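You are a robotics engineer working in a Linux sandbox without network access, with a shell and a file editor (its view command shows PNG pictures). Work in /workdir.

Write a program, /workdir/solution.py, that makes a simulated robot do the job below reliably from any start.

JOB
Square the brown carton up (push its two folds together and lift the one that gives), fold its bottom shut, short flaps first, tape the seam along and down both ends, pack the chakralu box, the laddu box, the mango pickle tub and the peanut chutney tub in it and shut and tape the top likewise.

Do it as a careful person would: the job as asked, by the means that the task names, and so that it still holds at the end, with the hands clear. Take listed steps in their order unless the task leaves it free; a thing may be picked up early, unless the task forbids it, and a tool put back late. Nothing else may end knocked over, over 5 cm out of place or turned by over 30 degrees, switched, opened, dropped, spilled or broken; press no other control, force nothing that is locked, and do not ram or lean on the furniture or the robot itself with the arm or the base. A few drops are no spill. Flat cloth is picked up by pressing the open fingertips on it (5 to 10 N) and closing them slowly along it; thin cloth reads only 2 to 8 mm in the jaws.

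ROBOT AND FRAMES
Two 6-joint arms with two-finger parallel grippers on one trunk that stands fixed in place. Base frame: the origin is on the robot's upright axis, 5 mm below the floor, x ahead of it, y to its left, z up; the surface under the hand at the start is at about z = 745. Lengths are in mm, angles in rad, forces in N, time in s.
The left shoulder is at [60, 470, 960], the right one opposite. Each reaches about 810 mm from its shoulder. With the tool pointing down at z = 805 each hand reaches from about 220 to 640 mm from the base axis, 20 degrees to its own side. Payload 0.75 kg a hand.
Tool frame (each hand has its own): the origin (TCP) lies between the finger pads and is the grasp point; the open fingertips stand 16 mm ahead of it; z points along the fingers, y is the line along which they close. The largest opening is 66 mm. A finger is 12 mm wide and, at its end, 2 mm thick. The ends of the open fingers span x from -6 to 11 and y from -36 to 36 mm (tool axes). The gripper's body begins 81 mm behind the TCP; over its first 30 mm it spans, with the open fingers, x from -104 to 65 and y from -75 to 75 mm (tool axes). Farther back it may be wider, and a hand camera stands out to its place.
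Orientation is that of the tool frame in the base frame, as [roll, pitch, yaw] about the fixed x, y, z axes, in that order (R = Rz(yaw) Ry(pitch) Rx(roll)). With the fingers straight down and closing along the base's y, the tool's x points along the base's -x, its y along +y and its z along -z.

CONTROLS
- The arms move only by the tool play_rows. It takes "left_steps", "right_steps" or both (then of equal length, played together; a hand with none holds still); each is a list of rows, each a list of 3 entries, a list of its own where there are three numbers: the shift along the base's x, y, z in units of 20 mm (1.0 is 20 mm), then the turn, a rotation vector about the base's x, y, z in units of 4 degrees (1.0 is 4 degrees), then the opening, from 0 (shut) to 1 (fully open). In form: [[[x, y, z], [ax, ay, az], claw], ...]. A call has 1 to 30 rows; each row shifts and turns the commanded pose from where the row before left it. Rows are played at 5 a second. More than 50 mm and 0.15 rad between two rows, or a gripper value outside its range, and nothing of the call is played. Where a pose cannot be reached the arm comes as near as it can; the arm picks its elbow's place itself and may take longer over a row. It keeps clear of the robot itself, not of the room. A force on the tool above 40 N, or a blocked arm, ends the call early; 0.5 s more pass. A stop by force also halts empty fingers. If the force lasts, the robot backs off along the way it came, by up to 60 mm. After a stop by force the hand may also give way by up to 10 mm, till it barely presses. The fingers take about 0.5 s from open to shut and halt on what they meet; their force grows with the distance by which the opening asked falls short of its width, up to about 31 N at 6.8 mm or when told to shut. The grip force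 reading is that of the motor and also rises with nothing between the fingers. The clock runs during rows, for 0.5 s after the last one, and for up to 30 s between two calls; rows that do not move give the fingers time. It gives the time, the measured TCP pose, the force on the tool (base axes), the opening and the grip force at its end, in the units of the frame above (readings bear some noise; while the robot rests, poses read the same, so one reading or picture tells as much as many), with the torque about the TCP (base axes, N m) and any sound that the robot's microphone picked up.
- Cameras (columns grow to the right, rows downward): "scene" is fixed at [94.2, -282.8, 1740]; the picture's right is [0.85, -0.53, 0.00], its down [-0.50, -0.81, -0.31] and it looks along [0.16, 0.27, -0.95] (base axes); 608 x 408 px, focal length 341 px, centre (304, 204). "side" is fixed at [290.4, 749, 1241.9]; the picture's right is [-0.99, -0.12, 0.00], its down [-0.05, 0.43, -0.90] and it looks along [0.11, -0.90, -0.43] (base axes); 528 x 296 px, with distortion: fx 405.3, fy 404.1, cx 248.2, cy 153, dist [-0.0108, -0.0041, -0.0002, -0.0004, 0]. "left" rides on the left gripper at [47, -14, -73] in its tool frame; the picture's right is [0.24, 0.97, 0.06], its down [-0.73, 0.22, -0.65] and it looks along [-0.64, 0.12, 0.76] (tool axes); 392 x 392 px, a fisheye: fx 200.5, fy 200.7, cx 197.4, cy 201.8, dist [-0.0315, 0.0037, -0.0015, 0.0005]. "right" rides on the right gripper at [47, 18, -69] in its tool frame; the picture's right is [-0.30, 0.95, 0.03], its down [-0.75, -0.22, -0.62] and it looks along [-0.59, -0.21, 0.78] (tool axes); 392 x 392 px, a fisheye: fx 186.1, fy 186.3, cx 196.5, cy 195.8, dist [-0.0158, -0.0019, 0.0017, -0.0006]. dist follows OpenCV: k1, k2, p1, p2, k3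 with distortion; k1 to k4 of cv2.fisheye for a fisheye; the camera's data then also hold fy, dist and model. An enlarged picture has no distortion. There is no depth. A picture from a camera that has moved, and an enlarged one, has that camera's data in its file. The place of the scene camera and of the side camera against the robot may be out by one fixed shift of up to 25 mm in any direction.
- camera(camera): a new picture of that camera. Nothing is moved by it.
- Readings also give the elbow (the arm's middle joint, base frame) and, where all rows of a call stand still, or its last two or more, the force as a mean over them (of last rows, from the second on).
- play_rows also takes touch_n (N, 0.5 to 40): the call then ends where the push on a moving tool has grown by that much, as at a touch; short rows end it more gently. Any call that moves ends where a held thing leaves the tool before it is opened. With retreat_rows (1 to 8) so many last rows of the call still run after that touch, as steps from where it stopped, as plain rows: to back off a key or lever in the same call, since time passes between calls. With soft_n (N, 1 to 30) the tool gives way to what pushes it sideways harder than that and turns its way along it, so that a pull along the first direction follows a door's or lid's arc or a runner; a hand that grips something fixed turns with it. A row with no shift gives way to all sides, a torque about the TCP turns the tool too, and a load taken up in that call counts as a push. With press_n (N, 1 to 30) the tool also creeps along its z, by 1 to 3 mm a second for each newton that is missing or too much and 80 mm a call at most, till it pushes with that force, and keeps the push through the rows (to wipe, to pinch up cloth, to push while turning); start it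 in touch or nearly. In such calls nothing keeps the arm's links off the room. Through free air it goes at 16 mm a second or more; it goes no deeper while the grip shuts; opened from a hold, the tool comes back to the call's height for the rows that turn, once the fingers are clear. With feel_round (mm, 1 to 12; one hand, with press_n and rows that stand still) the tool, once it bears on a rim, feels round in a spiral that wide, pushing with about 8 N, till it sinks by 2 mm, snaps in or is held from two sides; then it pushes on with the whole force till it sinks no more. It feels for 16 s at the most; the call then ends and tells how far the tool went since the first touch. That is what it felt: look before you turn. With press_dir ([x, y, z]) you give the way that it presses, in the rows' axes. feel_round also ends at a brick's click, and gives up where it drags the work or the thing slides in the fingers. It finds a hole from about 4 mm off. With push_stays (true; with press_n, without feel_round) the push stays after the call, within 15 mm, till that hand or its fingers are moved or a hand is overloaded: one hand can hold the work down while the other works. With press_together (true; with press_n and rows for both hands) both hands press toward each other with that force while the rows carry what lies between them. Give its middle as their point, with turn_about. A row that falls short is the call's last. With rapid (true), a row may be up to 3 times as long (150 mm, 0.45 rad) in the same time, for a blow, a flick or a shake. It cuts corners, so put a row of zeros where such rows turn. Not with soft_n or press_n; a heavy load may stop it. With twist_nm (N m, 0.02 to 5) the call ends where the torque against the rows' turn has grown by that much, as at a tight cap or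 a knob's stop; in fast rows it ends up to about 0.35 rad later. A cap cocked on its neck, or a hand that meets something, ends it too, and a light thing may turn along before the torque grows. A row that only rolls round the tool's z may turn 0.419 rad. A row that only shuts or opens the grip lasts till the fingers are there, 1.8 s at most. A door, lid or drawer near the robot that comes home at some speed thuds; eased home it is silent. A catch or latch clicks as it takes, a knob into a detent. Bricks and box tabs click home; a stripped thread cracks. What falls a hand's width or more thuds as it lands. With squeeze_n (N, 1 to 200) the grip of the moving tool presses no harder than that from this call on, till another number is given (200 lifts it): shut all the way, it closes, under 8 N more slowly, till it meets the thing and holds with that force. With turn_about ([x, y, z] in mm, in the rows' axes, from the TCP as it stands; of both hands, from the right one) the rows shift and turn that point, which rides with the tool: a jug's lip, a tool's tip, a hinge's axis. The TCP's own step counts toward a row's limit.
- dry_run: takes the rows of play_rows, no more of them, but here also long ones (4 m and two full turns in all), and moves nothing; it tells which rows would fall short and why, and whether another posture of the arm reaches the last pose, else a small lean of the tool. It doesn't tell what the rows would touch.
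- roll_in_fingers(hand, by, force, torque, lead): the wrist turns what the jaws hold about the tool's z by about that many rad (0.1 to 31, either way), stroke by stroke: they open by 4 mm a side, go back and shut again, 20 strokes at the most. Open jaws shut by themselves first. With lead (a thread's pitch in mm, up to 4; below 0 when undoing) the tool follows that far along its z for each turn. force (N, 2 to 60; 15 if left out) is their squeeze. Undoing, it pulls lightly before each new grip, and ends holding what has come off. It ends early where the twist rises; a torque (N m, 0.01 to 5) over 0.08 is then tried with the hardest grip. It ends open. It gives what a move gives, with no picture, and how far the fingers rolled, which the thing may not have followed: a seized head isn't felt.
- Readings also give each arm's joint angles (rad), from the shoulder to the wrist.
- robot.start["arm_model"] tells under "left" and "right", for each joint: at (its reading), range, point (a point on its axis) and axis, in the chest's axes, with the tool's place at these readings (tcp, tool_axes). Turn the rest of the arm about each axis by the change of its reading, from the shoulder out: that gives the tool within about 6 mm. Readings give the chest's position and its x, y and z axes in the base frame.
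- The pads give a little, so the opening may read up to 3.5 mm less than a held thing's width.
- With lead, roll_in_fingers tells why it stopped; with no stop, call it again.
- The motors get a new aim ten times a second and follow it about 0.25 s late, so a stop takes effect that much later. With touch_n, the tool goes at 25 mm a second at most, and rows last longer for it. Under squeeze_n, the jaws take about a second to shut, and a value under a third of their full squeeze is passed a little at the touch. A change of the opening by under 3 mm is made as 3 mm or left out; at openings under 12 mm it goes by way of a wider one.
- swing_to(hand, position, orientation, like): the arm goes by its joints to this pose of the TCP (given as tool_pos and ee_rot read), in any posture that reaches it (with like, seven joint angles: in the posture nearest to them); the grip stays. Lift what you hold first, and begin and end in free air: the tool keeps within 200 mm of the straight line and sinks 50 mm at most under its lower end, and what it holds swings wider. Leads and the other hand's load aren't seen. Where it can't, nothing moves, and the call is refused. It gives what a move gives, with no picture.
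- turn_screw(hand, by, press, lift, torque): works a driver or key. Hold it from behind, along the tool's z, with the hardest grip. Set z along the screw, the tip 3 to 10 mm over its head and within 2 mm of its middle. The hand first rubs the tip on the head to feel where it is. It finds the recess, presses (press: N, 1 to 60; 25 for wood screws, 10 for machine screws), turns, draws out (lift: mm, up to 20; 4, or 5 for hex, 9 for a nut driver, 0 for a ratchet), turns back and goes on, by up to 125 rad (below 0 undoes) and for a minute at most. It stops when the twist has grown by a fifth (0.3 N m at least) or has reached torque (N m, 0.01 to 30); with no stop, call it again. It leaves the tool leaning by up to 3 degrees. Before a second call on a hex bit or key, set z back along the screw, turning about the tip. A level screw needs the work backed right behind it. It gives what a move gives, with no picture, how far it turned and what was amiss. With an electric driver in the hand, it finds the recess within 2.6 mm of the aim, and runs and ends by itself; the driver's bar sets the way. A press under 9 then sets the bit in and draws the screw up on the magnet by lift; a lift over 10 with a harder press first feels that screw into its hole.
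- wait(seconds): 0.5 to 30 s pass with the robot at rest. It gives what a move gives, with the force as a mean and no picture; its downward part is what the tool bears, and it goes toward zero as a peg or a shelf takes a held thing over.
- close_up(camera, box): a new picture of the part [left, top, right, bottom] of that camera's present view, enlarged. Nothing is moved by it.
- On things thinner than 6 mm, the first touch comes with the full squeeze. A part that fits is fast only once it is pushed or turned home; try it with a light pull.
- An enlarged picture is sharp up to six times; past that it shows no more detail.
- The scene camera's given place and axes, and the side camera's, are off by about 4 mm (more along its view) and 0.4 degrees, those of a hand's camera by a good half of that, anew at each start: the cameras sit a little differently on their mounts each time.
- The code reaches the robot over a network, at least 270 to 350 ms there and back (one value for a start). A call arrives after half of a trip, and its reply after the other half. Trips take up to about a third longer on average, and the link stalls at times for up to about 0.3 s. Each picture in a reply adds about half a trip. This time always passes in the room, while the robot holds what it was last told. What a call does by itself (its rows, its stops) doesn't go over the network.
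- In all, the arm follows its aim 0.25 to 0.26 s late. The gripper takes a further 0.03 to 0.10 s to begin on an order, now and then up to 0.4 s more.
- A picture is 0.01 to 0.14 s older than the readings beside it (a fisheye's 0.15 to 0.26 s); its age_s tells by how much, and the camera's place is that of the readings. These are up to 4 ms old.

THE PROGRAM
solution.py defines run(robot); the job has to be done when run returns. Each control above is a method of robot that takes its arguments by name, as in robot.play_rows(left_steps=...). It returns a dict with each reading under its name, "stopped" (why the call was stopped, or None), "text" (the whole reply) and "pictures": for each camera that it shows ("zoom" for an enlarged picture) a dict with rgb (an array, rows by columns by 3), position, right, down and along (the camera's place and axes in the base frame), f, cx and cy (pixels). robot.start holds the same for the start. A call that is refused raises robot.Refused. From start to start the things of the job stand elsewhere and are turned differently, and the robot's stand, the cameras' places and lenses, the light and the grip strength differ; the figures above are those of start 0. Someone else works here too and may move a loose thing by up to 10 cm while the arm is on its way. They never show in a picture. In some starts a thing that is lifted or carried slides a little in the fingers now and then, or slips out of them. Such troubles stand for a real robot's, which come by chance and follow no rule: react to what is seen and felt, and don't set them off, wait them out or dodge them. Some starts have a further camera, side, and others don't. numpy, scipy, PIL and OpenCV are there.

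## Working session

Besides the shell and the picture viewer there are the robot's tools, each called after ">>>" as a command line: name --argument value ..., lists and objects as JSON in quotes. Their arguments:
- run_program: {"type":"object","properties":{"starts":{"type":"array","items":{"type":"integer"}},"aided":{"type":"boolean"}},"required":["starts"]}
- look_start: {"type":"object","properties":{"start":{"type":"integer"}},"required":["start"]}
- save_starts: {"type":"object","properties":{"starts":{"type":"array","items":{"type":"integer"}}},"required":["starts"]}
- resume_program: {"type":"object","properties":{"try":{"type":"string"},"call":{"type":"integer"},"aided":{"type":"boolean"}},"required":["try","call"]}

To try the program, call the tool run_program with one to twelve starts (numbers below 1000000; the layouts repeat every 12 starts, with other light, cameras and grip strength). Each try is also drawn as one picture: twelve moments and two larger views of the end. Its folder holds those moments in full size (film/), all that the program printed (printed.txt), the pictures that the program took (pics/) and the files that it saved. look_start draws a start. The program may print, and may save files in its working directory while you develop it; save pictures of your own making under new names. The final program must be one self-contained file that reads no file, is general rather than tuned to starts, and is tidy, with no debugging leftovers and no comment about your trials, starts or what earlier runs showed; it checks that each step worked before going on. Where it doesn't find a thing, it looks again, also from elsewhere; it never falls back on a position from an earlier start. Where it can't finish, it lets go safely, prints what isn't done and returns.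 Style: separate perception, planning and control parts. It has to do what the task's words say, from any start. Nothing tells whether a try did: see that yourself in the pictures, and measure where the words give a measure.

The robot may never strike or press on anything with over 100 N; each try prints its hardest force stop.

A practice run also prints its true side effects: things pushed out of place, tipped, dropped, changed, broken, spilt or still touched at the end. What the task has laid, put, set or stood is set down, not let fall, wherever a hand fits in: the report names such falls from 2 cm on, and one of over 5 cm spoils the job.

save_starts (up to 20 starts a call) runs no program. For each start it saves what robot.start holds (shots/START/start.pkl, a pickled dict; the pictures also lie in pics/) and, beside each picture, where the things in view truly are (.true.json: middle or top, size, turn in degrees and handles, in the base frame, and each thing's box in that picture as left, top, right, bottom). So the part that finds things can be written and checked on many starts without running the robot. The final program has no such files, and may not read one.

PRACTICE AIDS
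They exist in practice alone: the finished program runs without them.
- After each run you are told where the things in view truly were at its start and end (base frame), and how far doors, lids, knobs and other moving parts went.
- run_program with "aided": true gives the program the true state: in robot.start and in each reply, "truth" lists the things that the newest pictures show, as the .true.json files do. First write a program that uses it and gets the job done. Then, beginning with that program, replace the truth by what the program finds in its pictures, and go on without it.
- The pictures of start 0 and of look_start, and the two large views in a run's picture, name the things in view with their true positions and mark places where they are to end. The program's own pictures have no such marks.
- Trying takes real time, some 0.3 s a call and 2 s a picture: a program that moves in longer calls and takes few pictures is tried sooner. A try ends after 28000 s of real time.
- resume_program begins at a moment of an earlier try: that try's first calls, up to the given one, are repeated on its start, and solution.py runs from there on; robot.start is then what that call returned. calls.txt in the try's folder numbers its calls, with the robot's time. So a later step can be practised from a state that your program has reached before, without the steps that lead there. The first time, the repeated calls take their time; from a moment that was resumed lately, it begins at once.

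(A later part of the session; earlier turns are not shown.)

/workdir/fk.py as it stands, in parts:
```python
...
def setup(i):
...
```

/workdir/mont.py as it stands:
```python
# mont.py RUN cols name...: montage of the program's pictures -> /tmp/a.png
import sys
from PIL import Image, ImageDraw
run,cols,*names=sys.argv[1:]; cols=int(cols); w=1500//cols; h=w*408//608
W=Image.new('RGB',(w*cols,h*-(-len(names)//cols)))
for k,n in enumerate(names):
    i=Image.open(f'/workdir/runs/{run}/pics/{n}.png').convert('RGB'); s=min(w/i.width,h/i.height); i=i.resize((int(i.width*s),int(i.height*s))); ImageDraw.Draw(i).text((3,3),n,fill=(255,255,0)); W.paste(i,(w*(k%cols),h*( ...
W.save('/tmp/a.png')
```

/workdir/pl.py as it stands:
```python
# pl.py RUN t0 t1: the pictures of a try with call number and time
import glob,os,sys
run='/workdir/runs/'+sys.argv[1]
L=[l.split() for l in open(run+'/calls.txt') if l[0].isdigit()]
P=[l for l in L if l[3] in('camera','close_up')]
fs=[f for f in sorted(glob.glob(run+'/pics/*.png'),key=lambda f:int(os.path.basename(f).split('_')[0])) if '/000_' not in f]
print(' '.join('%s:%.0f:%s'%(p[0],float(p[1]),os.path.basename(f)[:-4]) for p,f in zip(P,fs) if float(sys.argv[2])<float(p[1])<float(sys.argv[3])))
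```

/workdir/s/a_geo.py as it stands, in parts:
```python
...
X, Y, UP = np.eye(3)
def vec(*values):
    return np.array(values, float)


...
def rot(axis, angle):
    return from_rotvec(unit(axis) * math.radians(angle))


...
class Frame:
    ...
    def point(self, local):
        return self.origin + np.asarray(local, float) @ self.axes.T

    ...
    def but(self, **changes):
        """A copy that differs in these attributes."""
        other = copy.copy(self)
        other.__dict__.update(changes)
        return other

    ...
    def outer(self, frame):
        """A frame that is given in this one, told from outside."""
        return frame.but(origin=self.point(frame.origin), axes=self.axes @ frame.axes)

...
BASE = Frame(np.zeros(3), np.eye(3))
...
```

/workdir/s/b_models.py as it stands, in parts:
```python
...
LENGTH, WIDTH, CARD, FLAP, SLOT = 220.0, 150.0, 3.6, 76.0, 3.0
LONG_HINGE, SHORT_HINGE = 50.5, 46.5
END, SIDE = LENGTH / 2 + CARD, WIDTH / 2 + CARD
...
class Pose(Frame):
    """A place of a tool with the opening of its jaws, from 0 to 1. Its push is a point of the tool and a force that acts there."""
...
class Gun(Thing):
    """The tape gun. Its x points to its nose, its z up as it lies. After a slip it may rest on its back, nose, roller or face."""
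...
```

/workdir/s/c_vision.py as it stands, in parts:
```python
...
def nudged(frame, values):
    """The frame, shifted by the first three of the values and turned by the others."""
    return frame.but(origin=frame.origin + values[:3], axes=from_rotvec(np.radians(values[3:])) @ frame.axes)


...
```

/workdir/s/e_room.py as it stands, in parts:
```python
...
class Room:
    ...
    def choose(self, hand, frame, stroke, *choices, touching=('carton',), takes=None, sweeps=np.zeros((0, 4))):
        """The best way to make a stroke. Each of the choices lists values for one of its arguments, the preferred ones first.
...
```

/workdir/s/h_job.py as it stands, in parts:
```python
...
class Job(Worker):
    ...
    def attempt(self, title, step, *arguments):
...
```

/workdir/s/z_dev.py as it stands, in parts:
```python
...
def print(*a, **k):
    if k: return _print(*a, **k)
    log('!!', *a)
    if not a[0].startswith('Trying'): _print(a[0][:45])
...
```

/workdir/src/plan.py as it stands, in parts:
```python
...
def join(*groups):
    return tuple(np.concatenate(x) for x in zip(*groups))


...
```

```bash
cd /workdir && cat s/g_control.py
```

```text
# ======================================================================= control

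class Hand:
    """One arm with its gripper: what is read of it, what it aims at, and the pose that the robot was last told."""
    FRICTION = np.radians([0.17, 0.48, 0.42, 0.16, 0.29, 0.18])
    FRICTION_PER_NM = np.radians([0.0, 0.093, 0.0, 0.1, 0.0, 0.0])
    SAG_PER_NM = np.radians([0.0, 0.175, 0.125, 0.52, 0.25, 0.9])
    GIVE_PER_NM = np.radians([0.45, 0.55, 0.42, 1.7, 0.9, 3.0])

    def __init__(self, name, side, start):
        self.name, self.side, self.nominal = name, side, Arm(side)
        self.read(start)
        camera = View(start['pictures'][name])
        self.calibration = Calibration(side, self.reading.inner(Frame(camera.origin, camera.axes)))
        self.aim, self.grip, self.held, self.weight = self.joints, min(1.0, self.width / OPENING), None, 0.0
        self.told, self.slack, self.bias = self.reading, np.zeros(6), np.zeros(6)

    def read(self, reply):
        self.reading = Frame(reply[self.name + '_tool_pos'], Rotation.from_euler('xyz', reply[self.name + '_ee_rot']).as_matrix())
        self.width, self.force = reply[self.name + '_gripper_width'], vec(*reply[self.name + '_ft_force'])
        coarse = np.delete(reply[self.name + '_joint angles'], 2)
        fine = self.nominal.posture(self.reading, coarse)
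        self.joints = fine if fine is not None and np.abs(fine - coarse).max() < 0.01 else coarse

    @property
    def arm(self):
        return self.calibration.arm

    @property
    def tool(self):
        return self.arm.tool(self.joints)

    @property
    def goal(self):
        tool = self.arm.tool(self.aim)
        return Pose(tool.origin, tool.axes, self.grip)

    @property
    def has_lost_hold(self):
        return not self.held.fills(self.width)

    def balls(self, postures=None):
        postures = self.joints if postures is None else postures
        return self.arm.balls(postures, self.width, self.held.balls()) if self.held else self.arm.balls(postures, self.grip * OPENING)

    def solve(self, pose, near):
        q = self.arm.posture(pose, near)
        return None if q is None or self.arm.margin(q) < 0.03 else q

    def reach(self, pose, near):
        q = self.solve(pose, near)
        if q is None:
            raise Failed(f'a pose is out of reach of the {self.name} hand')
        return q

    def braced(self, pose, near):
        """The pose to aim at, so that the soft arm stands at the given one while its push acts."""
        q = pose.push and self.solve(pose, near)
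        if q is None:
            return pose
        tool = self.arm.tool(q - self.GIVE_PER_NM * self.arm.torques(q, pose.point(pose.push[0]), pose.axes @ pose.push[1]))
        return Pose(tool.origin, tool.axes, pose.grip)

    def command(self, q):
        """Aims at a posture. What the robot is to be told makes up for the joints' sag and friction."""
        self.slack = np.clip(self.slack + (q - self.aim) / math.radians(0.12), -1, 1)
        self.aim, own = q, self.arm.own_torques(q)
        load = self.arm.torques(q, self.goal.point(self.held.point(self.held.MASS)), -UP * self.weight) if self.held else 0.0
        friction = self.FRICTION + self.FRICTION_PER_NM * np.abs(own + load)
        self.told = self.nominal.tool(q + friction * self.slack - self.SAG_PER_NM * own - self.GIVE_PER_NM * load - self.bias)


class Rig:
    """Moves the two arms."""
    PARKED = np.radians([-30, -50, 140, 0, 80, 0])
    ROWS, BENT = 30, 0.05

    def __init__(self, robot):
        self.robot, self.heard = robot, ''
        self.hands = [Hand('left', 1, robot.start), Hand('right', -1, robot.start)]
        self.room = Room(self.hands)

    def call(self, control, moving, **arguments):
        """Makes one call and takes its readings. Fails if the moving hands were stopped."""
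        try:
            reply = getattr(self.robot, control)(**arguments)
        except self.robot.Refused as refusal:
            reply = dict(self.robot.wait(seconds=0.5), stopped=str(refusal))
        self.heard += reply.get('heard') or ''
        for hand in self.hands:
            hand.read(reply)
        if reply['stopped'] or 'out of reach' in reply['text'] or any(np.abs(hand.joints - hand.aim).max() > 0.6 for hand in moving):
            for hand in moving:
                hand.told, hand.aim = hand.reading, hand.joints
            raise Failed(reply['stopped'] or 'an arm did not get where it was sent')

    def wait(self, seconds=0.5):
        self.call('wait', [], seconds=seconds)

    def play(self, paths, **options):
        """Plays a list of (posture, grip) for each hand, five a second."""
        count, rows = max(map(len, paths.values())), {hand: [] for hand in paths}
        size = math.ceil(count / math.ceil(count / (self.ROWS - 4)))
        for k in range(count):
            before = {hand: hand.told for hand in paths}
            for hand, path in paths.items():
                q, hand.grip = path[min(k, len(path) - 1)]
                hand.command(q)
            parts = max(before[hand].strides(hand.told, 48, 8.3) for hand in paths)
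            for hand in paths:
                shift, turn = hand.told.origin - before[hand].origin, np.degrees(rotvec(hand.told.axes @ before[hand].axes.T))
                rows[hand] += [[(shift / 20 / parts).tolist(), (turn / 4 / parts).tolist(), float(hand.grip)]] * parts
            if len(rows[hand]) >= size or k == count - 1:
                self.call('play_rows', paths, **{hand.name + '_steps': rows[hand] for hand in paths}, **options)
                rows = {hand: [] for hand in paths}

    def trace(self, poses, speed, turn=30):
        """Takes each hand straight through its list of poses, all in step, at up to so many mm and degrees a second."""
        paths, last = {hand: [(hand.aim, hand.grip)] for hand in poses}, {hand: hand.goal for hand in poses}
        for k in range(max(map(len, poses.values()))):
            ends = {hand: hand.braced(own[min(k, len(own) - 1)], paths[hand][-1][0]) for hand, own in poses.items()}
            strides = max(last[hand].strides(end, speed / 5, turn / 5) for hand, end in ends.items())
            for hand, path in paths.items():
                for pose in last[hand].towards(ends[hand], strides):
                    path.append((hand.reach(pose, path[-1][0]), pose.grip))
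            last = ends
        self.play({hand: path[1:] for hand, path in paths.items()})

    def perform(self, ways, phase, speed, turn=30):
        self.trace({way.hand: way.poses(phase) for way in ways if phase in way.phases}, speed, turn)

    def arrive(self, ways, phase, speed, within):
        """Performs a phase in free air, and again with a corrected aim till the tools end within so many mm of their poses."""
        starts = {way: way.hand.goal for way in ways}
        self.perform(ways, phase, speed)
        for _ in range(2):
            ways = [way for way in ways if math.dist(way.hand.tool.origin, way.hand.goal.origin) > within]
            for way in ways:
                way.hand.bias = way.hand.bias + np.clip(way.hand.joints - way.hand.aim, -0.03, 0.03)
            if ways:
                self.trace({way.hand: [starts[way]] * 2 + way.poses(phase) for way in ways}, speed)

    def feel(self, steps):
        """Moves each hand on by its step, again and again, till something holds it back."""
        def lag_and_push(hand):
            return np.array([hand.goal.origin - hand.tool.origin, -hand.force]) @ unit(steps[hand])

        free = {hand: lag_and_push(hand) for hand in steps}
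        for _ in range(15):
            for hand in free:  # aimed directly, since over such short steps the joints' friction does not change sides
                hand.aim = hand.reach(hand.goal.moved(steps[hand]), hand.aim)
            self.play({hand: [(hand.aim, hand.grip)] for hand in free})
            free = {hand: free[hand] for hand in free if (lag_and_push(hand) < free[hand] + (4.5, 11)).all()}
            if not free:
                break

    def jaws(self, hand, grip, **options):
        self.play({hand: [(hand.aim, grip)] * 3}, **options)

    def swing(self, hand, q):
        """Goes by the joints, as is needed to pass a straight wrist. It also sets the robot's own commanded pose anew."""
        hand.command(q)
        position, orientation = hand.told.origin.tolist(), Rotation.from_matrix(hand.told.axes).as_euler('xyz').tolist()
        self.call('swing_to', [hand], hand=hand.name, position=position, orientation=orientation, like=np.insert(q, 2, 0).tolist())

    def travel(self, hand, goal, grip=None):
        """Takes one arm to a posture by a free way. Its jaws are set while it is parked."""
        if grip not in (None, hand.grip):
            self.park(hand)
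            hand.grip = grip
        if np.abs(hand.aim - goal).max() < 1e-6:
            return
        hand.bias, corners, path = np.zeros(6), np.array([hand.aim] + self.room.route(hand, goal)), []
        for leg in [corners] if hand.held else map(np.array, zip(corners, corners[1:])):
            marks = np.r_[0, np.degrees(np.abs(np.diff(leg, axis=0)) * vec(1.8, 1.8, 1.4, 1, 1, 1)).max(1).cumsum()]
            strides = math.ceil(marks[-1] / (4 if hand.held else 6))
            shares = np.cumsum([0.3, 0.65] + [1] * strides + [0.65, 0.3] if hand.held else [1] * strides + [0.5])
            path += list(np.transpose([np.interp(shares / shares[-1] * marks[-1], marks, joint) for joint in leg.T]))
        rows = []
        for q in path:
            if q[4] * (rows[-1][0] if rows else hand.aim)[4] < 0:
                before, after = (np.r_[q[:4], math.copysign(self.BENT, side * q[4]), q[5]] for side in (-1, 1))
                self.play({hand: rows + [(before, hand.grip)]})
                self.swing(hand, after)
                rows = []
            rows.append((np.r_[q[:4], math.copysign(max(abs(q[4]), self.BENT), q[4]), q[5]], hand.grip))
        self.play({hand: rows})

    def begin(self, ways):
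        for way in ways:
            self.travel(way.hand, way.path[0], way.poses('ready')[0].grip)

    def park(self, *hands):
        """Takes the arms out of the scene camera's view."""
        for hand in hands or sorted(self.hands, key=lambda hand: -hand.tool.origin[2]):
            self.travel(hand, self.PARKED)

    def back_off(self, hand):
        self.play({hand: [(q, hand.grip) for q in self.room.escape(hand)]})
        self.swing(hand, hand.aim)
```

```bash
cd /workdir && cat t58.py | head -40; grep -n "roller\|true" s/z_dev.py | head -20; ls runs/*/log.txt | tail -40 | tr '\n' ' '
```

```text
from nl import *
import re,nl
class U(pickle.Unpickler):
    def persistent_load(s,k): return None if k=='robot' else getattr(nl,k,None)
_fit=nl.fit; FF=[]
def fit2(*a):
    r=_fit(*a); FF.append(r[1][0].tolist()); return r
nl.fit=fit2; ims=[]
for run in sorted(glob.glob('runs/097_*')+glob.glob('runs/103_*')):
    L=open(run+'/log.txt').read().split('\n'); P=pictures(run); S=sorted(int(f.split('_')[-1][:-4]) for f in glob.glob(run+'/state_*.pkl'))
    for k,l in enumerate(L):
        if "at ['right end'" not in l: continue
        n=int(l.split()[0][1:]); e=[x for x in L[k:k+8] if 'roller err' in x]
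        if not e: continue
        job=U(open(run+'/state_%d.pkl'%max(s for s in S if s<n),'rb')).load()[0]; E=job.eyes; h=job.right
        _,_,p,last,T=[x for x in P if x[0]<=n and x[1]=='scene'][-1]; _,_,p2,last2,_=[x for x in P if x[0]>n and x[1]=='right'][0]
        job.things.pop('tape gun',None); c=job.things['carton']=job.carton.but(origin=Worker.TAPING.origin,axes=Worker.TAPING.axes).rested(job.room.table)
        for H in job.rig.hands: H.read(last)
        h.held=GUN_GRASP.inner(Gun(BASE.origin,BASE.axes)); cam=h.calibration.camera(h.joints)
        E.from_hand=lambda h:view_of(p2,'right').but(origin=cam.origin,axes=cam.axes); h.held=E.held_gun(h)
        v=nudged(view_of(p),E.offsets); E.around=lambda *a:v; FF.clear(); o=E.roller_offset(h)@c.axes
        print(run[-11:],n,e[0].split('err')[1],-o,FF); ims.append(draw(v,h.tool.outer(h.held).moved(c.axes@o)))
sheet(ims[14:23],3,0.8)
28:def true_thing(name, like):
44:    t = true_thing(name, c); out = [name.split()[0], c.origin, '%.1f' % c.yaw]
67:def true_gun(guess):
81:    if 'red tape gun' in D['spy'].T: log('    roller err', (g.point(Gun.ROLLER) - true_gun(g.axes).point(Gun.ROLLER)) @ e.room.things['carton'].axes)
98:            if isinstance(h.held, Gun) and 'cut' in w.phases and 'red tape gun' in D['spy'].T: out += ['roller', w.frame.local(true_gun(h.tool.outer(h.held).axes).point(Gun.ROLLER))]
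99:        c = rig.room.things.get('carton'); t = c and true_thing('carton', c)
114:            t = true_gun(g.axes); out += ['true', c.local(t.point(Gun.ROLLER)).round(), 'p%.0f' % pitch(t)]; tc = true_thing('carton', c)
140:        log('  ', D['fits'][-1], D['x'][4:], 'table %.1f' % job.room.table); t = true_thing('carton', job.carton)
runs/093_start58/log.txt runs/093_start59/log.txt runs/094_start55/log.txt runs/095_start55/log.txt runs/096_start58/log.txt runs/097_start60/log.txt runs/097_start61/log.txt runs/097_start62/log.txt runs/097_start63/log.txt runs/097_start64/log.txt runs/097_start65/log.txt runs/097_start66/log.txt runs/097_start67/log.txt runs/097_start68/log.txt runs/097_start69/log.txt runs/097_start70/log.txt runs/097_start71/log.txt runs/098_start71/log.txt runs/099_start71/log.txt runs/100_start71/log.txt runs/101_start71/log.txt runs/102_start71/log.txt runs/103_start72/log.txt runs/103_start73/log.txt runs/103_start74/log.txt runs/103_start75/log.txt runs/103_start76/log.txt runs/103_start77/log.txt runs/103_start78/log.txt runs/103_start79/log.txt runs/103_start80/log.txt runs/103_start81/log.txt runs/103_start82/log.txt runs/103_start83/log.txt runs/104_start71/log.txt runs/104_start72/log.txt runs/104_start74/log.txt runs/104_start75/log.txt runs/104_start77/log.txt runs/104_start82/log.txt 
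```

```bash
cd /workdir && python3 pl.py 106_start104 1900 5000 | tr ' ' '\n' | grep -v zoom | tr '\n' ' '; echo; grep -c . runs/106_start104/calls.txt; sed -n '820,900p' runs/106_start104/calls.txt | cut -c1-140
```

```text
748:2009:816_right 751:2012:819_right 769:2063:838_right 822:2186:892_right 825:2190:895_right 843:2240:913_right 895:2363:966_right 898:2366:969_right 916:2417:988_right 969:2542:1041_right 972:2546:1045_right 990:2596:1063_right 1033:2706:1107_right 1038:2715:1112_right 1056:2765:1130_right 1112:2927:1187_left 1119:2945:1194_right 1142:3005:1218_right 1147:3014:1223_right 
1158
820 2184.4 s close_up
821 2185.9 s wait
822 2186.2 s camera
823 2188.1 s play_rows
824 2189.5 s wait
825 2189.8 s camera
826 2192.3 s play_rows
827 2193.9 s play_rows
828 2195.2 s wait
829 2198.9 s play_rows
830 2202.5 s play_rows
831 2208.8 s play_rows
832 2212.7 s play_rows
833 2213.8 s swing_to
834 2218.8 s play_rows
835 2223.6 s play_rows
836 2229.1 s play_rows
837 2230.2 s swing_to
838 2232.6 s play_rows
839 2234.1 s play_rows
840 2234.4 s close_up
841 2239.4 s play_rows
842 2239.7 s close_up
843 2240.2 s camera
844 2242.5 s play_rows
845 2244.3 s play_rows
846 2245.8 s play_rows
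847 2247.2 s play_rows
848 2248.6 s play_rows
849 2250.0 s play_rows
850 2252.5 s play_rows
851 2254.7 s play_rows
852 2256.5 s play_rows
853 2258.0 s play_rows
854 2259.4 s play_rows
855 2260.8 s play_rows
856 2262.2 s play_rows
857 2264.7 s play_rows
858 2266.9 s play_rows
859 2268.7 s play_rows
860 2270.1 s play_rows
861 2271.7 s play_rows
862 2273.1 s play_rows
863 2274.5 s play_rows
864 2276.9 s play_rows
865 2282.2 s play_rows
866 2287.4 s play_rows
867 2292.6 s play_rows
868 2297.6 s play_rows
869 2300.3 s play_rows
870 2301.3 s swing_to
871 2303.9 s play_rows
872 2304.9 s swing_to
873 2307.6 s play_rows
874 2308.7 s swing_to
875 2313.6 s play_rows
876 2321.2 s play_rows
877 2322.3 s swing_to
878 2328.4 s play_rows
879 2332.2 s play_rows
880 2335.9 s play_rows
881 2337.3 s play_rows
882 2338.7 s play_rows
883 2341.0 s play_rows
884 2342.9 s play_rows
885 2344.0 s swing_to
886 2349.5 s play_rows
887 2349.8 s close_up
888 2350.8 s close_up
889 2351.3 s close_up
890 2357.7 s play_rows
891 2358.8 s swing_to
892 2360.9 s play_rows
893 2361.2 s close_up
894 2362.7 s wait
895 2362.9 s camera
896 2364.8 s play_rows
897 2366.1 s wait
898 2366.4 s camera
899 2369.1 s play_rows
900 2370.9 s play_rows
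```

```bash
cd /workdir && for d in runs/097_* runs/103_* runs/104_*; do grep -h "roller err\|!!.*tape" $d/log.txt | sed "s|^|${d:5} |" | cut -c1-110; done | tail -70
```

```text
097_start65 #538     roller err [-1.6 -0.5  0.3]
097_start65 #898     roller err [-1.9 -0.8 -1.6]
097_start65 #996 !! The carton is packed and taped.
097_start66 #768 !! Not done: square the carton up; fold the bottom's short flaps; fold the bottom's far flap;
097_start67 #328     roller err [ 1.7 -2.8  0.9]
097_start67 #731     roller err [ 0.8 -3.3  1.6]
097_start67 #794 !! The carton is packed and taped.
097_start68 #343     roller err [-0.4  6.1  1. ]
097_start68 #688     roller err [-0.5  5.7  2. ]
097_start68 #788 !! The carton is packed and taped.
097_start69 #340     roller err [2.1 9.2 2.9]
097_start69 #734     roller err [ 3.4 13.3  0.8]
097_start69 #830 !! The carton is packed and taped.
097_start70 #329     roller err [-4.4 -9.1  2.1]
097_start70 #355 !! Trying to tape the bottom: no tape was heard to come off the roll.
097_start70 #426     roller err [ -4.2 -11.8   0.8]
097_start70 #784     roller err [-4.6 -5.8  2.3]
097_start70 #855 !! The carton is packed and taped.
097_start71 #256 !! Not done: fold the bottom's short flaps; fold the bottom's far flap; fold the bottom's nea
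103_start72 #334     roller err [-0.1  1.8  2.1]
103_start72 #703     roller err [0.8 0.3 0.8]
103_start72 #767 !! The carton is packed and taped.
103_start73 #362     roller err [-2.   1.   1.2]
103_start73 #730     roller err [-1.1  2.9 -1.1]
103_start73 #834 !! The carton is packed and taped.
103_start74 #322     roller err [-1.6 -4.1  1.4]
103_start74 #683     roller err [-1.5 -0.8  0.2]
103_start74 #743 !! The carton is packed and taped.
103_start75 #328     roller err [1.6 2.4 1.2]
103_start75 #661 !! Not done: pack the peanut chutney tub; fold the top's short flaps; fold the top's far flap
103_start76 #342     roller err [-3.8 -3.  -1. ]
103_start76 #731     roller err [-3.3 -7.3 -0.5]
103_start76 #777 !! Trying to tape the top: stopped in row 21 (right hand): the held thing left the tool; the 
103_start76 #860 !! Trying to put the tape gun back: the right hand has no room or reach for clasping.
103_start76 #867 !! Trying to put the tape gun back: the right hand has no room or reach for clasping.
103_start76 #874 !! Trying to put the tape gun back: the right hand has no room or reach for clasping.
103_start76 #881 !! Trying to put the tape gun back: the right hand has no room or reach for clasping.
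103_start76 #888 !! Trying to put the tape gun back: the right hand has no room or reach for clasping.
103_start76 #895 !! Trying to put the tape gun back: the right hand has no room or reach for clasping.
103_start76 #902 !! Trying to put the tape gun back: the right hand has no room or reach for clasping.
103_start76 #909 !! Trying to put the tape gun back: the right hand has no room or reach for clasping.
103_start76 #913 !! Not done: put the tape gun back.
103_start77 #243 !! Not done: square the carton up; fold the bottom's short flaps; fold the bottom's far flap;
103_start78 #373     roller err [ 1.5 -0.  -0.6]
103_start78 #750     roller err [0.4 0.2 1.3]
103_start78 #850 !! The carton is packed and taped.
103_start79 #343     roller err [-0.4 -4.7  1.4]
103_start79 #736     roller err [-0.4 -2.6  1.8]
103_start79 #780 !! Trying to tape the top: stopped in row 24 (right hand): the held thing left the tool; the 
103_start79 #907 !! Trying to put the tape gun back: the right hand has no room or reach for clasping.
103_start79 #1000 !! Trying to put the tape gun back: the right hand has no room or reach for laying the gun d
103_start79 #1024 !! Trying to put the tape gun back: the left hand has no room or reach for laying the gun do
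103_start79 #1134 !! Trying to put the tape gun back: the tape gun is nowhere to be seen.
103_start79 #1244 !! Trying to put the tape gun back: the tape gun is nowhere to be seen.
103_start79 #1274 !! Trying to put the tape gun back: the right hand has no room or reach for laying the gun d
103_start79 #1383 !! Trying to put the tape gun back: the tape gun is nowhere to be seen.
103_start79 #1573 !! Trying to put the tape gun back: the tape gun is nowhere to be seen.
103_start79 #1577 !! Not done: put the tape gun back.
103_start80 #357     roller err [-1.3  2.4  2.3]
103_start80 #729     roller err [0.2 6.1 1.5]
103_start80 #823 !! The carton is packed and taped.
103_start81 #351     roller err [ 1.8  4.6 -0.4]
103_start81 #703     roller err [1.6 8.9 2.6]
103_start81 #800 !! The carton is packed and taped.
103_start82 #348     roller err [ -4.4 -12.6   2.5]
103_start82 #697     roller err [-5.4 -9.2  3. ]
103_start82 #769 !! The carton is packed and taped.
103_start83 #359     roller err [1.5 4.4 1.5]
103_start83 #739     roller err [2.4 3.2 0.5]
103_start83 #837 !! The carton is packed and taped.
```

```bash
cd /workdir && python3 mont.py 106_start104 4 837_zoom 912_zoom 987_zoom 1129_zoom 838_right 913_right 988_right 1130_right
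```

```text
(no output)
```

View /tmp/a.png

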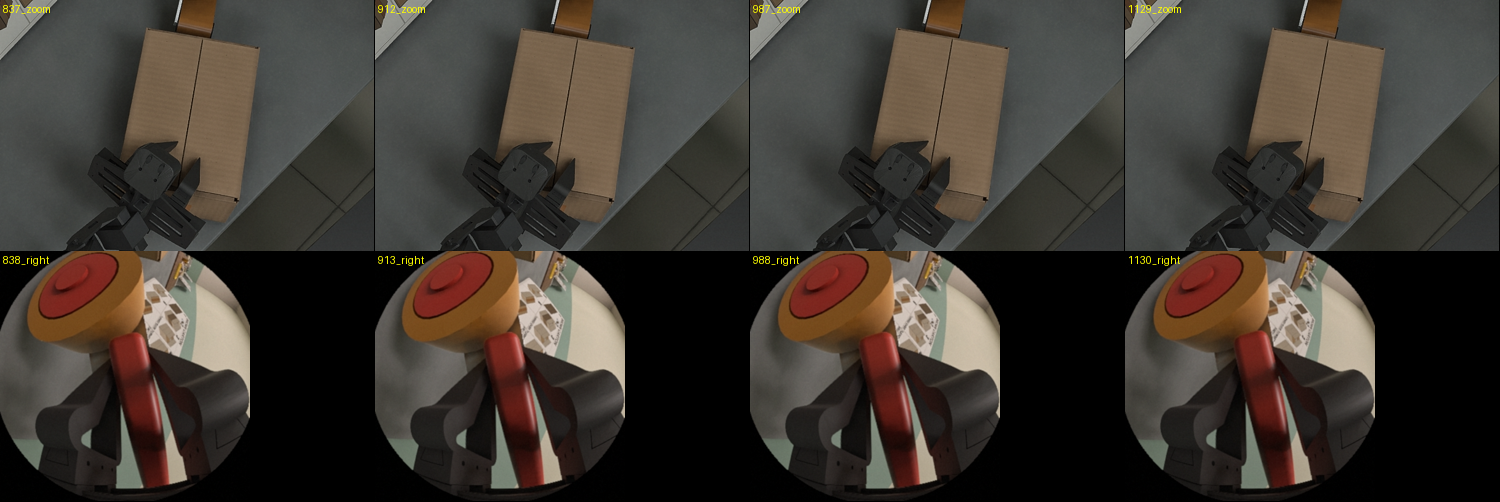

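```bash
cd /workdir && cat > t59.py <<'P'
# feasibility of the top's taping stroke against the gun's pivot, for some seam pitches and sways
from fk import *
def taping2(gun, pitch, seam, sway):
    def pose(u, z, pitch, force_u=0.0, force_z=0.0):
        axes, roller = rot(UP, sway) @ rot(Y, pitch) @ rot(X, 90) @ gun.axes.T, gun.point(Gun.ROLLER)
        return Pose(vec(u, 0, z) - axes @ roller, axes, 0.0).but(push=(roller, vec(force_u, 0, force_z) @ axes))
    wall, top = END + Gun.ROLLER_RADIUS, LONG_HINGE + CARD / 2 + Gun.ROLLER_RADIUS
    return {'ready': [pose(wall + 22, 9, 138)], 'right end': [pose(wall + 3, z, 140) for z in (5, 22, 39)],
            'right part': [pose(wall + 8, 60, 135), pose(118, top + 16, 112), pose(106, top + 12, seam+4)] + [pose(u, top, seam+2, 0.7, 5) for u in (102, 102, 102, 75, 45)],
            'middle part': [pose(u, top, seam, 0.7, 5) for u in (20, -5, -28)],
            'left part': [pose(u, top, seam, 0.7, 5) for u in (-50, -75, -102, -102, -102)],
            'corner': [pose(-110, top + 3, seam-2), pose(-wall - 8, top + 3, 55), pose(-wall - 16, 48, 32)],
            'left end': [pose(-wall - 3, z, pitch) for z in (38, 24, 14, 7, 0)],
            'cut': [pose(-wall - 12, 12, 30), pose(-wall - 20, 30, 45), pose(-wall - 20, 130, 70)]}
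for i in map(int,sys.argv[1:]):
    r,job=setup(i); job.TRIES=1
    def hg(h):
        g=h.held
        def t(piv,seam,sway):
            h.held=nudged(BASE,np.r_[0,0,0,0,piv,0]).outer(g)
            try: w=job.room.choose(h,job.carton,taping2,[h.held],range(12,31,3),[seam],[sway]); return 'e%.2f q5 %.0f..%.0f'%(w.ease,*np.degrees([w.path[:,4].min(),w.path[:,4].max()]))
            except NoRoom as e: return 'NO'+str(e)[47:][:14]
        print('layout',i,job.todo[0][0])
        for seam,sway in ((80,0),(72,0),(88,0),(96,0),(80,4),(80,-4)): print('  ',seam,sway,' | '.join('%d: %s'%(p,t(p,seam,sway)) for p in(-16,-10,0,6,10,16)),flush=True)
        h.held=g; return g
    job.eyes.held_gun=hg
    while job.todo and job.attempt(*job.todo[0]): job.todo.pop(0)
P
cat nl.py | head -12; timeout 560 python3 t59.py 8 2>&1 | tail -20
```

```text
# offline helpers on the new code base
import sys; sys.tracebacklimit=4
import sys, json, pickle, glob, os, time
for _f in sorted(glob.glob('/workdir/s/[a-h]_*.py')): exec(compile(open(_f).read(), _f, 'exec'))
from PIL import Image
np.set_printoptions(precision=1,suppress=True,linewidth=200)
def log(*a): pass
def pic(f):
    d=json.load(open(f[:-4]+'.json')); d['rgb']=np.array(Image.open(f).convert('RGB')); return d
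def calls(run):
    out=[]
    with open(run+'/calls.pkl','rb') as f:
layout 8 tape the bottom
   80 0 -16: e0.20 q5 56..101 | -10: e0.17 q5 47..98 | 0: e0.28 q5 32..90 | 6: e0.35 q5 23..84 | 10: e0.29 q5 17..81 | 16: NO[]
   72 0 -16: e0.20 q5 54..101 | -10: e0.17 q5 46..98 | 0: e0.28 q5 30..90 | 6: e0.35 q5 21..84 | 10: e0.26 q5 15..81 | 16: NO[]
   88 0 -16: e0.20 q5 56..101 | -10: e0.17 q5 48..98 | 0: e0.28 q5 32..90 | 6: e0.35 q5 23..84 | 10: e0.29 q5 17..81 | 16: e0.13 q5 7..77
   96 0 -16: e0.20 q5 55..101 | -10: e0.17 q5 46..98 | 0: e0.28 q5 31..90 | 6: e0.35 q5 22..84 | 10: e0.27 q5 16..81 | 16: NO[]
   80 4 -16: e0.19 q5 56..100 | -10: e0.25 q5 47..96 | 0: e0.35 q5 32..87 | 6: e0.35 q5 23..82 | 10: e0.29 q5 17..79 | 16: e0.12 q5 7..75
   80 -4 -16: NO[({}, np.float | -10: e0.19 q5 47..98 | 0: e0.18 q5 32..93 | 6: e0.26 q5 23..87 | 10: e0.29 q5 17..84 | 16: e0.13 q5 7..79
layout 8 tape the top
   80 0 -16: e0.21 q5 42..95 | -10: e0.29 q5 33..89 | 0: e0.31 q5 18..80 | 6: e0.15 q5 8..74 | 10: NO[] | 16: e0.14 q5 -69..-8
   72 0 -16: e0.21 q5 41..95 | -10: e0.29 q5 32..89 | 0: e0.29 q5 16..80 | 6: NO[] | 10: NO[] | 16: NO[]
   88 0 -16: e0.21 q5 42..95 | -10: e0.29 q5 33..89 | 0: e0.32 q5 18..80 | 6: e0.15 q5 8..74 | 10: NO[] | 16: e0.14 q5 -69..-8
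   96 0 -16: e0.21 q5 41..95 | -10: e0.29 q5 32..89 | 0: e0.29 q5 17..80 | 6: e0.12 q5 7..74 | 10: NO[] | 16: e0.17 q5 -69..-10
   80 4 -16: e0.16 q5 42..91 | -10: e0.24 q5 33..85 | 0: e0.31 q5 18..77 | 6: e0.14 q5 8..71 | 10: NO[] | 16: e0.15 q5 -67..-8
   80 -4 -16: e0.13 q5 42..99 | -10: e0.20 q5 33..93 | 0: e0.31 q5 18..84 | 6: e0.15 q5 8..78 | 10: NO[] | 16: e0.14 q5 -72..-8
```

```bash
cd /workdir && awk -F'[# ]' '$2>=326 && $2<=356' runs/097_start70/log.txt | cut -c1-220 | head -50; echo ...; awk -F'[# ]' '$2>=423 && $2<=445' runs/097_start70/log.txt | cut -c1-220 | head -30; sed -n 20,125p s/z_dev.py
```

```text
#326  at ['right end', 'first half', 'second half'] r  0.33 l  0.23
#327      hold l [ 6.6 -4.6 45.9] F21 w33 | c [ 420. -175.  864.] -52 0 tip 0 sk 90 [90, 90, 90, 90]
#328   see carton [ 413.3 -176.2  864.5] -52.3 roll 0 skew 90 | err [-6.9 -1.2  0.7] -0.6 roll 0 tip 0 skew 90 [[90, 90, 90, 90], [1, -1, 1, 0]] [92, 136] r25
#329   held gun [ 1.9 -0.2  0.3 -0.4 -0.9  0.7] [[40, 77], [58, 82]]
#329     roller err [-4.4 -9.1  2.1]
#330       press z1 F0.0 read [129.   2.   2.] p140 w21.9 true [133.  11.  -0.] p140 c [3. 6.] rips 0
#331       press z1 F3.0 read [123.   1.   4.] p140 w21.9 true [128.   9.  -1.] p139 c [3. 6.] rips 0
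#332       press z1 F4.0 read [123.   1.   4.] p140 w21.9 true [128.  11.  -2.] p139 c [3. 6.] rips 0
#333       press z1 F5.0 read [120.  -1.   5.] p140 w22.2 true [128.  10.  -4.] p138 c [3. 6.] rips 0
#334       press z1 F6.0 read [120.  -1.   5.] p140 w22.2 true [128.  10.  -4.] p138 c [3. 6.] rips 0
#335       press z1 F7.0 read [119.  -2.   6.] p141 w22.2 true [129.   8.  -6.] p138 c [3. 6.] rips 0
#336       press z1 F8.0 read [118.  -2.   6.] p141 w22.2 true [128.   9.  -6.] p138 c [3. 6.] rips 0
#337       press z1 F9.0 read [112.  -4.   5.] p142 w22.5 true [122.   5.  -8.] p138 c [-3.  6.] rips 0
#338       press z1 F10.0 read [111.  -3.   4.] p142 w22.5 true [121.   5.  -8.] p139 c [-4.  7.] rips 0
#339       press z1 F11.0 read [103.  -3.   5.] p143 w22.5 true [114.   6. -10.] p139 c [-12.   7.] rips 0
#340       press z1 F0.0 read [130.   1.   0.] p140 w22.2 true [138.  13.  -8.] p138 c [-12.   7.] rips 0
#341       press z18 F0.0 read [131.  -0.  18.] p140 w22.2 true [138.  13.   9.] p137 c [-12.   7.] rips 0
#342       press z18 F3.0 read [116.  -2.  22.] p141 w22.2 true [124.   9.  12.] p139 c [-12.   7.] rips 0
#343       press z18 F4.0 read [112.  -2.  24.] p142 w22.2 true [119.  12.  15.] p139 c [-12.   7.] rips 0
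#344       press z18 F5.0 read [110.  -1.  24.] p142 w21.9 true [117.  11.  16.] p140 c [-12.   7.] rips 0
#345       press z18 F6.0 read [107.  -1.  26.] p142 w21.9 true [114.  13.  18.] p140 c [-12.   7.] rips 0
#346       press z18 F7.0 read [107.  -1.  26.] p142 w21.9 true [114.  13.  18.] p140 c [-12.   7.] rips 0
#347 play_rows heard: rip
#347       press z18 F8.0 read [107.  -1.  26.] p142 w21.9 true [114.  11.  17.] p140 c [-12.   7.] rips 1
#348       press z18 F0.0 read [130.  -0.  18.] p140 w21.9 true [137.  14.  11.] p138 c [-12.   7.] rips 1
#349       press z36 F0.0 read [132.   1.  36.] p140 w21.9 true [139.  17.  29.] p138 c [-12.   7.] rips 1
#350 play_rows heard: rip
#350       press z36 F8.0 read [107.  -1.  42.] p142 w21.9 true [113.  10.  34.] p140 c [-12.   7.] rips 2
#351       press z36 F0.0 read [131.   0.  36.] p140 w21.9 true [138.  13.  28.] p138 c [-12.   7.] rips 2
#355      first half r [ 13.2   0.8 -14.9] F16 w25 roller [112.9   1.7  48.7] | c [ 410. -162.  865.] -51 0 tip 1 sk 90 [90, 90, 90, 90]
#355 !! Trying to tape the bottom: no tape was heard to come off the roll.
...
#423  at ['right end', 'first half', 'second half'] r  0.33 l  0.23
#424      hold l [ 7.1 -4.1 46.1] F21 w33 | c [ 418. -176.  864.] -52 0 tip 0 sk 90 [90, 90, 90, 90]
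#425   see carton [ 411.3 -177.   864.5] -52.5 roll 0 skew 90 | err [-7.  -1.1  0.7] -0.7 roll 0 tip 0 skew 90 [[90, 90, 90, 90], [1, -1, 1, 0]] [92, 136] r25
#426   held gun [ -1.2   0.    2.5  -0.7 -16.4   0.3] [[50, 88], [50, 85], [41, 80], [52, 87], [52, 89], [51, 87], [40, 80], [54, 87]]
#426     roller err [ -4.2 -11.8   0.8]
#427       press z1 F0.0 read [129.   1.   2.] p140 w21.9 true [134.   8.  -0.] p140 c [3. 6.] rips 0
#428 play_rows heard: rip
#428       press z1 F3.0 read [122.  -0.   4.] p140 w21.9 true [129.  10.  -0.] p139 c [3. 6.] rips 1
#429       press z1 F0.0 read [129.   1.   1.] p140 w21.9 true [136.  12.  -2.] p139 c [3. 6.] rips 1
#430       press z18 F0.0 read [129.   1.  20.] p140 w21.9 true [135.  10.  15.] p139 c [3. 6.] rips 1
#431 play_rows heard: rip
#431       press z18 F3.0 read [122.  -2.  21.] p140 w21.9 true [128.  10.  17.] p139 c [3. 6.] rips 2
#432       press z18 F0.0 read [130.   1.  18.] p140 w21.9 true [138.   9.  13.] p139 c [3. 6.] rips 2
#433       press z36 F0.0 read [130.  -0.  37.] p140 w21.9 true [137.  10.  32.] p139 c [3. 6.] rips 2
#434 play_rows heard: rip
#434       press z36 F3.0 read [121.  -0.  40.] p140 w21.9 true [128.  11.  35.] p139 c [3. 6.] rips 3
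#435       press z36 F0.0 read [131.   2.  36.] p140 w21.9 true [138.  13.  31.] p139 c [3. 6.] rips 3
#439 play_rows heard: rip, rip, rip
#439      first half r [-0.9  0.1 -1.4] F7 w22 roller [49.1  7.1 63.3] | c [ 418. -176.  864.] -52 0 tip -0 sk 90 [90, 90, 90, 90]
#441      give way l [ 8.1 -1.1 44.1] F22 w0 | c [ 418. -176.  864.] -52 0 tip -0 sk 90 [90, 90, 90, 90]
#442 play_rows heard: rip, rip, rip, rip
#443 play_rows heard: rip, rip
#443      second half r [-0.1  2.4 -1.9] F10 w22 roller [-96.1   8.4  63. ] | c [ 418. -176.  864.] -52 0 tip -0 sk 90 [90, 90, 90, 90]
            self.n += 1
            try: r = fn(**kw)
            except self.Refused as e: log('REFUSED', name, e); raise
            self.dump(name, kw, r)
            extra = [l for l in r['text'].split('\n') if not l.startswith(('left_', 'right_', 'chest', 't:', 'taken', 'stops so far')) and 'joints allow' not in l and 'of its own' not in l]
            if extra: log(name, ' | '.join(extra))
            return r
        return call
def true_thing(name, like):
    T = D['spy'].T
    if name == 'carton':
        S = ('front', 'right', 'back', 'left'); sk = [T[k]['now'] for k in ('left wall', 'right wall') if k in T] + [180 - T[k]['now'] for k in ('back wall',) if k in T]
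        k = [i for i, n in enumerate(PANELS) if n in T]
        if not sk or len(k) < 4: return None
        c = Carton((0, 0, 0), np.eye(3), sk[0]); c.flaps = np.array([[T.get(f'{s} {e} flap', {}).get('now', -1) for s in S] for e in ('bottom', 'top')], float)
        P = c.shape().centres[k]; Q = np.array([T[PANELS[i]]['centre'] for i in k], float)
        F = Rotation.align_vectors(Q - Q.mean(0), P - P.mean(0))[0].as_matrix(); c = c.but(origin=Q.mean(0) - F @ P.mean(0), axes=F)
        t = c if F[:, 2] @ like.axes[:, 2] > -0.3 else c.flipped()
    else:
        t = T.get(name.replace('tape gun', 'red tape gun'))
        if t is None: return None
        t = Frame(t['centre'], rot(UP, t['yaw'])).but(tilt=t.get('tilt', 0))
    return t.moved(*D.get('conv', (0, 0)))
def tell(name, c):
    t = true_thing(name, c); out = [name.split()[0], c.origin, '%.1f' % c.yaw]
    if name == 'carton': out += ['roll', c.roll, 'skew %.0f' % c.skew]
    if t is not None:
        out += ['| err', c.origin - t.origin, '%.1f' % wrap(c.yaw - t.yaw, c.period or 1e-9)]
        out += ['roll', t.roll, 'tip %.0f' % math.degrees(math.asin(t.axes[2, 0])), 'skew %.0f' % t.skew, t.flaps.round().astype(int).tolist()] if name == 'carton' else ['tilt', t.tilt]
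    return out
def hook(cls, name):
    def deco(fn):
        old = getattr(cls, name); new = lambda *a, **k: fn(old, *a, **k); new.__name__ = name; setattr(cls, name, new)
    return deco
_fit = fit
def fit(*a, **k):
    r = _fit(*a, **k); D.setdefault('fits', []).append(r[1].sum(0).tolist()); D['x'] = r[0]; return r
@hook(Eyes, 'locate')
def _(old, e, name, tries, reach, span, *a, **k):
    D['fits'] = []; ok = old(e, name, tries, reach, span, *a, **k); best = max(D['fits'], key=lambda f: f[0] / (f[1] + 10), default=None)
    log('  see', *(tell(name, e.room.things[name]) if ok else [name, 'NOT FOUND']), best, 'r%d' % reach); return ok
for _n in ('flap_angles', 'moved_things', 'taped'):
    @hook(Eyes, _n)
    def _(old, e, *a):
        r = old(e, *a)
        if r != []: log('  ', old.__name__, r)
        return r
def true_gun(guess):
    g = D['spy'].T['red tape gun']; gc = np.array(g['centre']); h = np.array(g['handles'][0])
    def res(x):
        A = from_rotvec(x) @ guess
        cands = [math.degrees(math.atan2(A[1, k], A[0, k])) for k in (0, 1)]
        yaw = min(((c - g['yaw'] + 90) % 180 - 90 for c in cands), key=abs) if abs(A[2, 0]) > 0.7 else (cands[0] - g['yaw'] + 90) % 180 - 90
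        return np.r_[gc + A @ vec(-93.7, -17.7, 0) - h, 0.02 * yaw, np.degrees(np.arccos(A[2, 2])) - g.get('tilt', 0), 3 * x]
    return Gun(gc, from_rotvec(least_squares(res, np.zeros(3)).x) @ guess).moved(*D.get('conv', (0, 0)))
@hook(Eyes, 'held_gun')
def _(old, e, hand):
    D['fits'] = []
    try: r = old(e, hand)
    finally: log('  held gun', D['x'], D['fits'])
    g = hand.tool.outer(r)
    if 'red tape gun' in D['spy'].T: log('    roller err', (g.point(Gun.ROLLER) - true_gun(g.axes).point(Gun.ROLLER)) @ e.room.things['carton'].axes)
    return r
@hook(Way, 'hemmed')
def _(old, w, g):
    old(w, g); w.why = getattr(w, 'why', {}) | {k.split()[0]: round(float(x)) for k, x in g.items() if x < 8}
@hook(Worker, 'approach')
def _(old, job, plan):
    ways = old(job, plan); log(' at', list(ways[0].phases)[1:4], *['%s %s %.2f' % (w.hand.name[0], w.why or '', w.ease) for w in ways]); return ways
@hook(Rig, 'perform')
def _(old, rig, ways, phase, *a):
    try: old(rig, ways, phase, *a)
    finally:
        out = []
        for w in ways:
            h = w.hand
            if phase not in w.phases: continue
            out += [h.name[0], (h.tool.origin - w.poses(phase)[-1].origin) @ w.frame.axes, 'F%.0f w%.0f' % (np.linalg.norm(D['spy'].last[h.name + '_ft_force']), h.width)]
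            if isinstance(h.held, Gun) and 'cut' in w.phases and 'red tape gun' in D['spy'].T: out += ['roller', w.frame.local(true_gun(h.tool.outer(h.held).axes).point(Gun.ROLLER))]
        c = rig.room.things.get('carton'); t = c and true_thing('carton', c)
        if t is not None and 'reach' not in ways[0].phases: out += ['| c', t.origin.round(), '%.0f' % t.yaw, t.roll, 'tip %.0f' % math.degrees(math.asin(t.axes[2, 0])), 'sk %.0f' % t.skew, t.flaps[0].round().astype(int).tolist()]
        log('    ', phase, *out)
@hook(Job, 'tape_wall')
def _(old, job, *a):
    D['wall'] = job
    try: old(job, *a)
    finally: D['wall'] = None
@hook(Rig, 'trace')
def _(old, rig, poses, *a):
    old(rig, poses, *a); job = D.get('wall')
    if job:
        h = job.right; c = job.carton; p = poses[h][-1]; g = h.tool.outer(h.held); pitch = lambda g: math.degrees(math.atan2(-g.axes[2, 0], g.axes[:, 0] @ c.axes[:, 0]))
        out = ['z%.0f F%.1f' % (c.local(p.point(p.push[0]))[2], np.linalg.norm(p.push[1])), 'read', c.local(g.point(Gun.ROLLER)).round(), 'p%.0f w%.1f' % (pitch(g), h.width)]
        if 'red tape gun' in D['spy'].T:
            t = true_gun(g.axes); out += ['true', c.local(t.point(Gun.ROLLER)).round(), 'p%.0f' % pitch(t)]; tc = true_thing('carton', c)
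            if tc is not None: out += ['c', c.local(tc.point((0, 0, 30)))[:2].round()]
        log('      press', *out, 'rips', rig.heard.count('rip'))
@hook(Rig, 'feel')
def _(old, rig, steps):
    a = {h: h.tool.origin for h in steps}; old(rig, steps)
    log('     feel', *['%s %s F%.0f' % (h.name[0], h.tool.origin - a[h], np.linalg.norm(D['spy'].last[h.name + '_ft_force'])) for h in steps])
class _P(_pk.Pickler):
    def persistent_id(self, o):
        if isinstance(o, Spy): return 'robot'
        if isinstance(o, (type, _ty.FunctionType)) and globals().get(o.__name__) is o: return o.__name__
class _U(_pk.Unpickler):
```

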